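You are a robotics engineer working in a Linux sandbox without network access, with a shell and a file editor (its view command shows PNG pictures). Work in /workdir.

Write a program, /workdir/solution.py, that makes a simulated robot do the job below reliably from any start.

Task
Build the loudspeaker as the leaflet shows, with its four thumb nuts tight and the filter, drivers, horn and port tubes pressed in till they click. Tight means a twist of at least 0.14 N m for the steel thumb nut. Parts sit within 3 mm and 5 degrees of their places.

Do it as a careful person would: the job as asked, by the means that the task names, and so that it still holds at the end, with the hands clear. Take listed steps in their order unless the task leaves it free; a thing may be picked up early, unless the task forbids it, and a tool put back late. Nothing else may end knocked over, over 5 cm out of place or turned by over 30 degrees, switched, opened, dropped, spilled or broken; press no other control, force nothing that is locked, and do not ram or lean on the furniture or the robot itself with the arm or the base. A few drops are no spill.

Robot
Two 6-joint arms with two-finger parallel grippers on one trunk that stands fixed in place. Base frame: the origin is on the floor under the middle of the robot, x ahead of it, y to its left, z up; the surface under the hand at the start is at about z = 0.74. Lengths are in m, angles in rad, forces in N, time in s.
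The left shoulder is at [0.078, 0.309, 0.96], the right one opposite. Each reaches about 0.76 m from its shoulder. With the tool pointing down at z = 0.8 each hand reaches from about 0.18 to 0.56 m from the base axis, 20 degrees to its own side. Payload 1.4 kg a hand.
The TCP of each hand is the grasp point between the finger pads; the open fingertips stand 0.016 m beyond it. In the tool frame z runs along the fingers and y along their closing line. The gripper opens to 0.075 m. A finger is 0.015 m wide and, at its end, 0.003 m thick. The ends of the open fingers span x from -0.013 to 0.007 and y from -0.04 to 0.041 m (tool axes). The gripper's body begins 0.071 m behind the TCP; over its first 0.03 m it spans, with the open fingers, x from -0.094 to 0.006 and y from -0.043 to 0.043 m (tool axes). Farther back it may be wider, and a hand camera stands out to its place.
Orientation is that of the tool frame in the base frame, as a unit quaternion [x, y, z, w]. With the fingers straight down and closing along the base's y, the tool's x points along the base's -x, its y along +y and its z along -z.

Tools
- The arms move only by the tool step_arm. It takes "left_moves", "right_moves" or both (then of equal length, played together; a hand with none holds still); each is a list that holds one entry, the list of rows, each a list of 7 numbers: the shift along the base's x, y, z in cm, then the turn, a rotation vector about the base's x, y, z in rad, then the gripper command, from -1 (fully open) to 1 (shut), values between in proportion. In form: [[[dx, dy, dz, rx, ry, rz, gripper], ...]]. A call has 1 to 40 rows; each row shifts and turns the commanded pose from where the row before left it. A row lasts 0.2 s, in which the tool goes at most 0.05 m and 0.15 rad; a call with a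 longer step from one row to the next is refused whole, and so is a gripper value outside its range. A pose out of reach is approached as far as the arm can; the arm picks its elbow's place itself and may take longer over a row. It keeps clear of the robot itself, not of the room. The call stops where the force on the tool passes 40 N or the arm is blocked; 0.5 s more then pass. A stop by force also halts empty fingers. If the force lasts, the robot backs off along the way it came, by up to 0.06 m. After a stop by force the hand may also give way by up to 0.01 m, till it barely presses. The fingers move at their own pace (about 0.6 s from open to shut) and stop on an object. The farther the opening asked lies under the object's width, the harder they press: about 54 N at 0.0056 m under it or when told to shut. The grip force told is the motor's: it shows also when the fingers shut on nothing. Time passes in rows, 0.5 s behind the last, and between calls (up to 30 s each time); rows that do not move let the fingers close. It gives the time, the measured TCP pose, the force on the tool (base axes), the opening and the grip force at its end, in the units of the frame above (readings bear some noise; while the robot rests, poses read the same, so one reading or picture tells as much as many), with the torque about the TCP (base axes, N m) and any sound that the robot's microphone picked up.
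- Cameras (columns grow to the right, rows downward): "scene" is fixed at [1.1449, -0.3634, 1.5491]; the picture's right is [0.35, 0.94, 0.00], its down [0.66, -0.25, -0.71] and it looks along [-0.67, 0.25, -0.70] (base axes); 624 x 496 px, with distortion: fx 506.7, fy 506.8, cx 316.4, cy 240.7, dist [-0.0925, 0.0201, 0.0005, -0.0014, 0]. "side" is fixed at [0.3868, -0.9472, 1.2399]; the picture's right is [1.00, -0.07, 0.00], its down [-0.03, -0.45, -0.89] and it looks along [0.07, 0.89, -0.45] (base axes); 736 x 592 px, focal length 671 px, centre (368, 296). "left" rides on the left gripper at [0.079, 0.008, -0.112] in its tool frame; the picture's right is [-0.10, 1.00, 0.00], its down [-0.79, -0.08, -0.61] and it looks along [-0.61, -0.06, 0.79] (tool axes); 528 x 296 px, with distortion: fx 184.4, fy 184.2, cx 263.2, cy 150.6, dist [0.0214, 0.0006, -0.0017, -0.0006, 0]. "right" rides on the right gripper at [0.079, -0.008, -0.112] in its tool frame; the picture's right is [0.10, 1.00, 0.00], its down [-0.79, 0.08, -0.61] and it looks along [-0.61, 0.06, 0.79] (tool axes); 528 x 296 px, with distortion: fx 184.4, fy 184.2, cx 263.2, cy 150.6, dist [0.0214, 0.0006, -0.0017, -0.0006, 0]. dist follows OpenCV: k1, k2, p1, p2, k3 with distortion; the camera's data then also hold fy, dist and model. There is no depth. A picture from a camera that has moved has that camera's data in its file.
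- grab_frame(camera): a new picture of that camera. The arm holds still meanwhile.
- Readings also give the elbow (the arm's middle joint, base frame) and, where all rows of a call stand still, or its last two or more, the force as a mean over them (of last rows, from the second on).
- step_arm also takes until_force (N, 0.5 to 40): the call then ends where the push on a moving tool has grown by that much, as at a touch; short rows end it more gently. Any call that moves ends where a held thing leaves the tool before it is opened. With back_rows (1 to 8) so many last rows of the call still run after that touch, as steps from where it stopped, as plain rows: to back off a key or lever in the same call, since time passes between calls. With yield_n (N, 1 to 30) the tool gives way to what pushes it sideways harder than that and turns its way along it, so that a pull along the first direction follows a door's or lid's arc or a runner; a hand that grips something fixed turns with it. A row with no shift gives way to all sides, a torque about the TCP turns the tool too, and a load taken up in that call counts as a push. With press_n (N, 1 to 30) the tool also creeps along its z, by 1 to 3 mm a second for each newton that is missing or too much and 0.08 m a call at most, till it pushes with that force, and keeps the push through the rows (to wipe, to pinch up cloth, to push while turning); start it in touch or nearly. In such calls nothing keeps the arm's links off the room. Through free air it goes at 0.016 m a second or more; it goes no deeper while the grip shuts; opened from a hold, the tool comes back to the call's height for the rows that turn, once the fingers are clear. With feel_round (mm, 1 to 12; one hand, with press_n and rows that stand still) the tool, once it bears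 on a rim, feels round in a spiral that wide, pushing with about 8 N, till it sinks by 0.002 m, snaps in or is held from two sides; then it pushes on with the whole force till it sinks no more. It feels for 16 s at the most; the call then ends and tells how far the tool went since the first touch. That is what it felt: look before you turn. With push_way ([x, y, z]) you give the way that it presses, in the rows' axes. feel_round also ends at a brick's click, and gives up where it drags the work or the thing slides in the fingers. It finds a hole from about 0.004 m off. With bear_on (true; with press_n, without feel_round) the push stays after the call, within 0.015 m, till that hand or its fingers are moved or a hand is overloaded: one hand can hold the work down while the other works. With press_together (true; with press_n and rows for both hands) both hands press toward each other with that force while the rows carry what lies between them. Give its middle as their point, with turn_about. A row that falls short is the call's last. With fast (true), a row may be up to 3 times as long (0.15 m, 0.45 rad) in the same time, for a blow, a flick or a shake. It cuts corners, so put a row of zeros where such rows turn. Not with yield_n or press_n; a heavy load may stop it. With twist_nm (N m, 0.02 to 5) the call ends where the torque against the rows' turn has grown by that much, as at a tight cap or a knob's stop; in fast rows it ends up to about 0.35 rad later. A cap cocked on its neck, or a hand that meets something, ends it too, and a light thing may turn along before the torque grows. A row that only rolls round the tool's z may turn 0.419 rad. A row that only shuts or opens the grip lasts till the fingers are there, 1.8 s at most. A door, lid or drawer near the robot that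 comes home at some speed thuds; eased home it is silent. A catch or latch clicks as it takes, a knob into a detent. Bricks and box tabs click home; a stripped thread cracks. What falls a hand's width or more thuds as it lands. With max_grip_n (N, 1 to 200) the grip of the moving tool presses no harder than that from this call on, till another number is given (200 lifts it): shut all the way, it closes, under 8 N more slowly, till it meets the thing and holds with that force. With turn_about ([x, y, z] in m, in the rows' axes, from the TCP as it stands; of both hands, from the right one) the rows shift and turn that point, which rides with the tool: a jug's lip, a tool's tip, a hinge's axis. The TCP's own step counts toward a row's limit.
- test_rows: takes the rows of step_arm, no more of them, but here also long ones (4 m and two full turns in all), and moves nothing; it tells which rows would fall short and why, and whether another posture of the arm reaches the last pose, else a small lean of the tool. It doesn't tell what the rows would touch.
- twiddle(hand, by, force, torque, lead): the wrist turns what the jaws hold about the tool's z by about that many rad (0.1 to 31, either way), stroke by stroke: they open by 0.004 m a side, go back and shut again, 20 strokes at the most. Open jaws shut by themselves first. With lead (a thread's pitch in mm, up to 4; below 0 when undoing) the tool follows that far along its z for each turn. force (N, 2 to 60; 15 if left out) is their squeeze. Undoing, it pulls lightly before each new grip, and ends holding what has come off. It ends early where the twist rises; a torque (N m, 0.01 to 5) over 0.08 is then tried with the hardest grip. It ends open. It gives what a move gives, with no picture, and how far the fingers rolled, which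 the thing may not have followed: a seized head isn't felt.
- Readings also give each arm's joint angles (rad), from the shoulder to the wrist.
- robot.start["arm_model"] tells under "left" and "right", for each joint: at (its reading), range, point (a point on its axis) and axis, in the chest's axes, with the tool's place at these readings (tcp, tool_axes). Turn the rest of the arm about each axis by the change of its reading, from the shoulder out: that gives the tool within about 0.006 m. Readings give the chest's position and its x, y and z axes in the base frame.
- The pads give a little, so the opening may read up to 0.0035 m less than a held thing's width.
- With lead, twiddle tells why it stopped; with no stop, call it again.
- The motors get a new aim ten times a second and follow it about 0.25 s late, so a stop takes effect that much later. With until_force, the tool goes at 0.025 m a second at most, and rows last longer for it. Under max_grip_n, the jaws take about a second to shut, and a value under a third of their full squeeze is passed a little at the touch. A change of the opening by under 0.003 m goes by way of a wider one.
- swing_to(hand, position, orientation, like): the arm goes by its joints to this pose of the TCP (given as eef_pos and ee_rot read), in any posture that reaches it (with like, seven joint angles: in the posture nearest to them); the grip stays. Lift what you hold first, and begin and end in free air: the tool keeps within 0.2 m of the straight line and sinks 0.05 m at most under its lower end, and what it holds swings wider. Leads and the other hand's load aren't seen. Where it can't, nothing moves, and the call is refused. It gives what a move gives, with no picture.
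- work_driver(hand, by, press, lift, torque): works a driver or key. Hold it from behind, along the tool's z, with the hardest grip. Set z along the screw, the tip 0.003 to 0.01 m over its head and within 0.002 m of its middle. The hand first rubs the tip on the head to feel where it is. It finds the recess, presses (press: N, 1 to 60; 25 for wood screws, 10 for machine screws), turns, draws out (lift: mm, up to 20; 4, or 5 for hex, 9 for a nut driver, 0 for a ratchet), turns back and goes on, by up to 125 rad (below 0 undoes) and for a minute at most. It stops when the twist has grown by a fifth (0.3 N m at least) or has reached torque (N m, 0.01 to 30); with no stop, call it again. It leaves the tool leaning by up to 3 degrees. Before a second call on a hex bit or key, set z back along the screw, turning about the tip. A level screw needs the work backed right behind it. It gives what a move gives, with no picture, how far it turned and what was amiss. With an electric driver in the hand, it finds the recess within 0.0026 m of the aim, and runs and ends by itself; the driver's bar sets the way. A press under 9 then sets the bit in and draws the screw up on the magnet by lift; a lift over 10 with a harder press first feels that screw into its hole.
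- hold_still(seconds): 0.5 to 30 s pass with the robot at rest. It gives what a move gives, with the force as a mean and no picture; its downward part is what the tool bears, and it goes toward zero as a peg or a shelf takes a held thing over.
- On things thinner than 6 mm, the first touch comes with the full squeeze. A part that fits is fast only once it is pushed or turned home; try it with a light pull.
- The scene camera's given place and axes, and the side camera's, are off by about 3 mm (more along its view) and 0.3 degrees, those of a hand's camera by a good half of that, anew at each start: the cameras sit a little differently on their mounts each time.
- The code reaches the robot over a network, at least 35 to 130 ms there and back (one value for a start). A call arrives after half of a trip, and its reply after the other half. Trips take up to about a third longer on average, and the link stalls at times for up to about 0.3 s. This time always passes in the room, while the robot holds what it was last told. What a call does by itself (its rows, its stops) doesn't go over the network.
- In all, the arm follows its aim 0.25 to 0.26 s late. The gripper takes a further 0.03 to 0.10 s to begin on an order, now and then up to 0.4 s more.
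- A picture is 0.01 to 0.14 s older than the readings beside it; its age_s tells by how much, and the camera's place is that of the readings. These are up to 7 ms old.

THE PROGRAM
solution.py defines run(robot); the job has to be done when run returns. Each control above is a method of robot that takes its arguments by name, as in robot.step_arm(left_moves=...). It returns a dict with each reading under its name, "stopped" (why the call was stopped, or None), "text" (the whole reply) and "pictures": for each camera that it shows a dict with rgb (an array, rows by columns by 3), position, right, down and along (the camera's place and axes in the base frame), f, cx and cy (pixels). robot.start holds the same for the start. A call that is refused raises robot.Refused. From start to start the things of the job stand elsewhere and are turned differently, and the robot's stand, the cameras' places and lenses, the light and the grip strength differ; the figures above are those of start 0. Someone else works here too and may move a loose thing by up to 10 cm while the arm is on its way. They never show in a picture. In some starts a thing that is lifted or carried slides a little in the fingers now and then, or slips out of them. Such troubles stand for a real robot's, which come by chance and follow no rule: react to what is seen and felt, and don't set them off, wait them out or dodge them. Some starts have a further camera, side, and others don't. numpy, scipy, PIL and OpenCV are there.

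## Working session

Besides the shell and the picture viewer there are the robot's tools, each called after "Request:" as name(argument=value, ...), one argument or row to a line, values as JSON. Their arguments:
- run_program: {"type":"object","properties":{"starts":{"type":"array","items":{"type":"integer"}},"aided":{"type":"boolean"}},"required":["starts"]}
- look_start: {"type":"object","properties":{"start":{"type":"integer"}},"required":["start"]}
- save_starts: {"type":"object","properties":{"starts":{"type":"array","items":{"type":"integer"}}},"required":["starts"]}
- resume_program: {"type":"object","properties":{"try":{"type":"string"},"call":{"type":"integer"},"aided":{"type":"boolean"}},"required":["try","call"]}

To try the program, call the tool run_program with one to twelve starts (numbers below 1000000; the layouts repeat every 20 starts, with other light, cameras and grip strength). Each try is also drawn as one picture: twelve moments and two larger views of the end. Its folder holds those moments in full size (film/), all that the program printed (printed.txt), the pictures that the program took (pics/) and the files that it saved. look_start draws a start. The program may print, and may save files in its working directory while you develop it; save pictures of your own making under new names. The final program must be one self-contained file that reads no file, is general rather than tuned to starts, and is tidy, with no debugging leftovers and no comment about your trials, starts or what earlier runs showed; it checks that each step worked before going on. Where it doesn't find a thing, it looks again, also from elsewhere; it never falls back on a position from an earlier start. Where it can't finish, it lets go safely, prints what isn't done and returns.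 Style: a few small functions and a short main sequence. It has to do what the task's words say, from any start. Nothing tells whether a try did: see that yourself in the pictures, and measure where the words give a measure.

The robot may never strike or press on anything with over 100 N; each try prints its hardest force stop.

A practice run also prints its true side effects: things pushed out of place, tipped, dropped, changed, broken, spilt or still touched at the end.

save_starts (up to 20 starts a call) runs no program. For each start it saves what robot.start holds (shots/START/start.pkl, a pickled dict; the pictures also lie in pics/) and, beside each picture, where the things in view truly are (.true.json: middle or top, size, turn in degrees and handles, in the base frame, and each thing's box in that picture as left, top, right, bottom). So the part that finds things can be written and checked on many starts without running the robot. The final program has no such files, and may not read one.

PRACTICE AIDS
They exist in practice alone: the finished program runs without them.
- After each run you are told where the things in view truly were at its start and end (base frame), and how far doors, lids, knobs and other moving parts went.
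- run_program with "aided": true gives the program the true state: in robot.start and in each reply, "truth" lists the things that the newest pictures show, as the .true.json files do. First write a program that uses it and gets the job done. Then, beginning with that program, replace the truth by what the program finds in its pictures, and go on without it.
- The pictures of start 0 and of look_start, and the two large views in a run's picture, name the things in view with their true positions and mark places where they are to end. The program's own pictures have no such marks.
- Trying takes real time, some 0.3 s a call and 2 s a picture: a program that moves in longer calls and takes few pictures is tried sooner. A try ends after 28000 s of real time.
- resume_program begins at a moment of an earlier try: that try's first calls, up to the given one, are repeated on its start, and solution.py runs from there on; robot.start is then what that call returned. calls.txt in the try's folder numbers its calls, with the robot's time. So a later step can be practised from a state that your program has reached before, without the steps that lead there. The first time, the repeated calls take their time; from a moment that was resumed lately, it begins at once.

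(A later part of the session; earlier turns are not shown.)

```bash
cd /workdir
for s in 8 10 11 12 18 19; do echo "== $s"; grep -h 'Trouble\|stopped=s\|heard: [^s]' runs/012_start$s/log.txt | grep -v raise | cut -c1-200; done; echo; grep -h stroke runs/012_start3/log.txt | cut -c5-120 | tail -8; echo; grep -h stroke runs/012_start8/log.txt | cut -c5-120 | tail -7;  echo; grep -h stroke runs/012_start12/log.txt | cut -c5-120 | tail -7; echo; tail -16 runs/012_start10/log.txt | head -9 | cut -c1-130
```

```text
== 8
  #213 t=362.1 step_arm {'fast': True} stopped=stopped in row 7 (left hand): the held thing left the tool; the commanded pose is now the measured one | stopped in row 7 (left hand): the held thing lef
dev.Trouble: the left arm was stopped: stopped in row 7 (left hand): the held thing left the tool; the commanded pose is now the measured one
== 10
dev.Trouble: the nut is not in the fingers
== 11
dev.Trouble: the brace is not in the fingers
== 12
  #219 t=379.8 step_arm {'fast': True} stopped=stopped in row 10 (left hand): the held thing left the tool; the commanded pose is now the measured one | stopped in row 10 (left hand): the held thing l
dev.Trouble: the left arm was stopped: stopped in row 10 (left hand): the held thing left the tool; the commanded pose is now the measured one
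== 18
  #66 t=113.4 step_arm {} stopped=stopped in row 16 (right hand): the arm was blocked (hand on something outside); the commanded pose is now the measured one | stops so far: 1 | stopped in row 16 (rig
dev.Trouble: the right arm was stopped: stopped in row 16 (right hand): the arm was blocked (hand on something outside); the commanded pose is now the measured one
== 19
  #138 t=235.2 step_arm {} stopped=stopped in row 4 (left hand): the arm was blocked (hand on something outside); the commanded pose is now the measured one | stops so far: 1 | stopped in row 4 (left 
dev.Trouble: the left arm was stopped: stopped in row 4 (left hand): the arm was blocked (hand on something outside); the commanded pose is now the measured one

#212 stroke [-0.4 -0.8 -0.2 0.2 0.5 0.1] w21.0 F[-4.5 -1.0 0.0] Mz0.04 true z 830 yaw -85
#216 stroke [-0.1 -0.3 0.2 0.5 0.6 -0.1] w20.8 F[3.1 -0.1 1.1] Mz0.04 true z 830 yaw 94
#220 stroke [-0.0 -0.7 0.1 0.4 0.4 0.1] w20.6 F[-0.9 0.1 1.4] Mz0.08 true z 829 yaw -86
#224 stroke [0.2 -0.1 0.4 0.5 0.5 0.1] w20.6 F[-1.8 0.3 1.3] Mz0.06 true z 829 yaw 94
#228 stroke [-0.0 0.1 0.2 -0.0 0.2 0.2] w21.1 F[-1.9 0.9 1.2] Mz0.08 true z 828 yaw -86
#232 stroke [0.2 -2.2 0.2 -0.3 -0.1 0.6] w20.8 F[-1.0 0.1 1.3] Mz0.07 true z 828 yaw 94
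#236 stroke [-0.4 -1.0 0.0 -0.1 0.1 -0.2] w20.9 F[-3.9 -0.4 0.8] Mz0.05 true z 827 yaw -87
#240 stroke [-0.2 -1.3 -0.3 0.1 0.0 0.4] w20.7 F[-3.8 -0.4 0.2] Mz0.09 true z 827 yaw 93

#185 stroke [-1.0 1.4 -3.1 -0.1 -0.5 1.0] w20.3 F[10.2 -2.2 2.2] Mz0.08 true z 829 yaw 26
#189 stroke [-1.7 0.5 -3.7 -0.0 -0.0 0.4] w20.6 F[13.6 -2.0 3.1] Mz0.09 true z 828 yaw -94
#193 stroke [-1.0 0.7 -2.1 -0.1 -0.5 0.8] w20.6 F[1.8 -1.6 2.0] Mz0.12 true z 828 yaw 147
#197 stroke [-3.1 1.7 -5.0 0.7 0.5 0.8] w20.4 F[3.1 -0.2 1.5] Mz0.07 true z 828 yaw 27
#201 stroke [-1.9 0.3 -1.8 0.2 -0.1 0.7] w20.2 F[5.2 -0.7 2.0] Mz0.04 true z 827 yaw -93
#205 stroke [-2.3 3.3 -3.6 0.8 0.5 0.6] w20.4 F[13.6 -2.7 2.6] Mz0.07 true z 827 yaw 147
#209 stroke [-4.0 1.1 -6.7 0.5 1.3 1.2] w20.1 F[3.2 -2.7 1.5] Mz0.30 true z 827 yaw 85

#191 stroke [-1.3 1.3 -5.9 0.7 0.6 0.5] w20.3 F[2.2 -1.4 0.4] Mz0.03 true z 828 yaw -95
#195 stroke [-0.6 0.1 0.5 -0.4 -0.3 0.9] w20.0 F[-11.9 0.5 1.0] Mz0.12 true z 828 yaw 145
#199 stroke [-1.2 0.8 0.7 -0.3 -0.3 0.9] w20.2 F[3.9 -0.9 2.2] Mz0.08 true z 828 yaw 26
#203 stroke [-0.9 -0.1 -0.4 -0.7 -0.3 0.9] w20.1 F[-13.5 1.8 0.5] Mz0.10 true z 827 yaw -93
#207 stroke [-1.2 0.7 -4.1 -0.5 -0.3 1.3] w20.3 F[-1.9 0.4 0.4] Mz0.08 true z 827 yaw 147
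#211 stroke [-3.4 6.5 -3.1 0.8 0.3 1.8] w19.0 F[-4.4 1.0 1.2] Mz0.31 true z 827 yaw 81
#215 stroke [-1.0 3.2 -0.4 0.1 -0.0 1.4] w20.6 F[11.1 -3.0 3.1] Mz0.26 true z 827 yaw 81

    #147 stroke [-17.7 3.3 -25.0 1.8 6.5 -0.8] w20.3 F[1.5 -0.4 -0.3] Mz-0.05 true z 832 yaw 25
      ~~~~~~~~~~~~^^^^^^^^^^^^^^^
  File "/workdir/src/h_steps.py", line 193, in fit_part
    return set_in(bench, plan, seat)
  File "/workdir/tracing.py", line 23, in w
    r=fn(*a,**k)
  File "/workdir/src/h_steps.py", line 169, in set_in
    screw_down(bench, arm, cabinet.pose @ seat)
    ~~~~~~~~~~^^^^^^^^^^^^^^^^^^^^^^^^^^^^^^^^^
```

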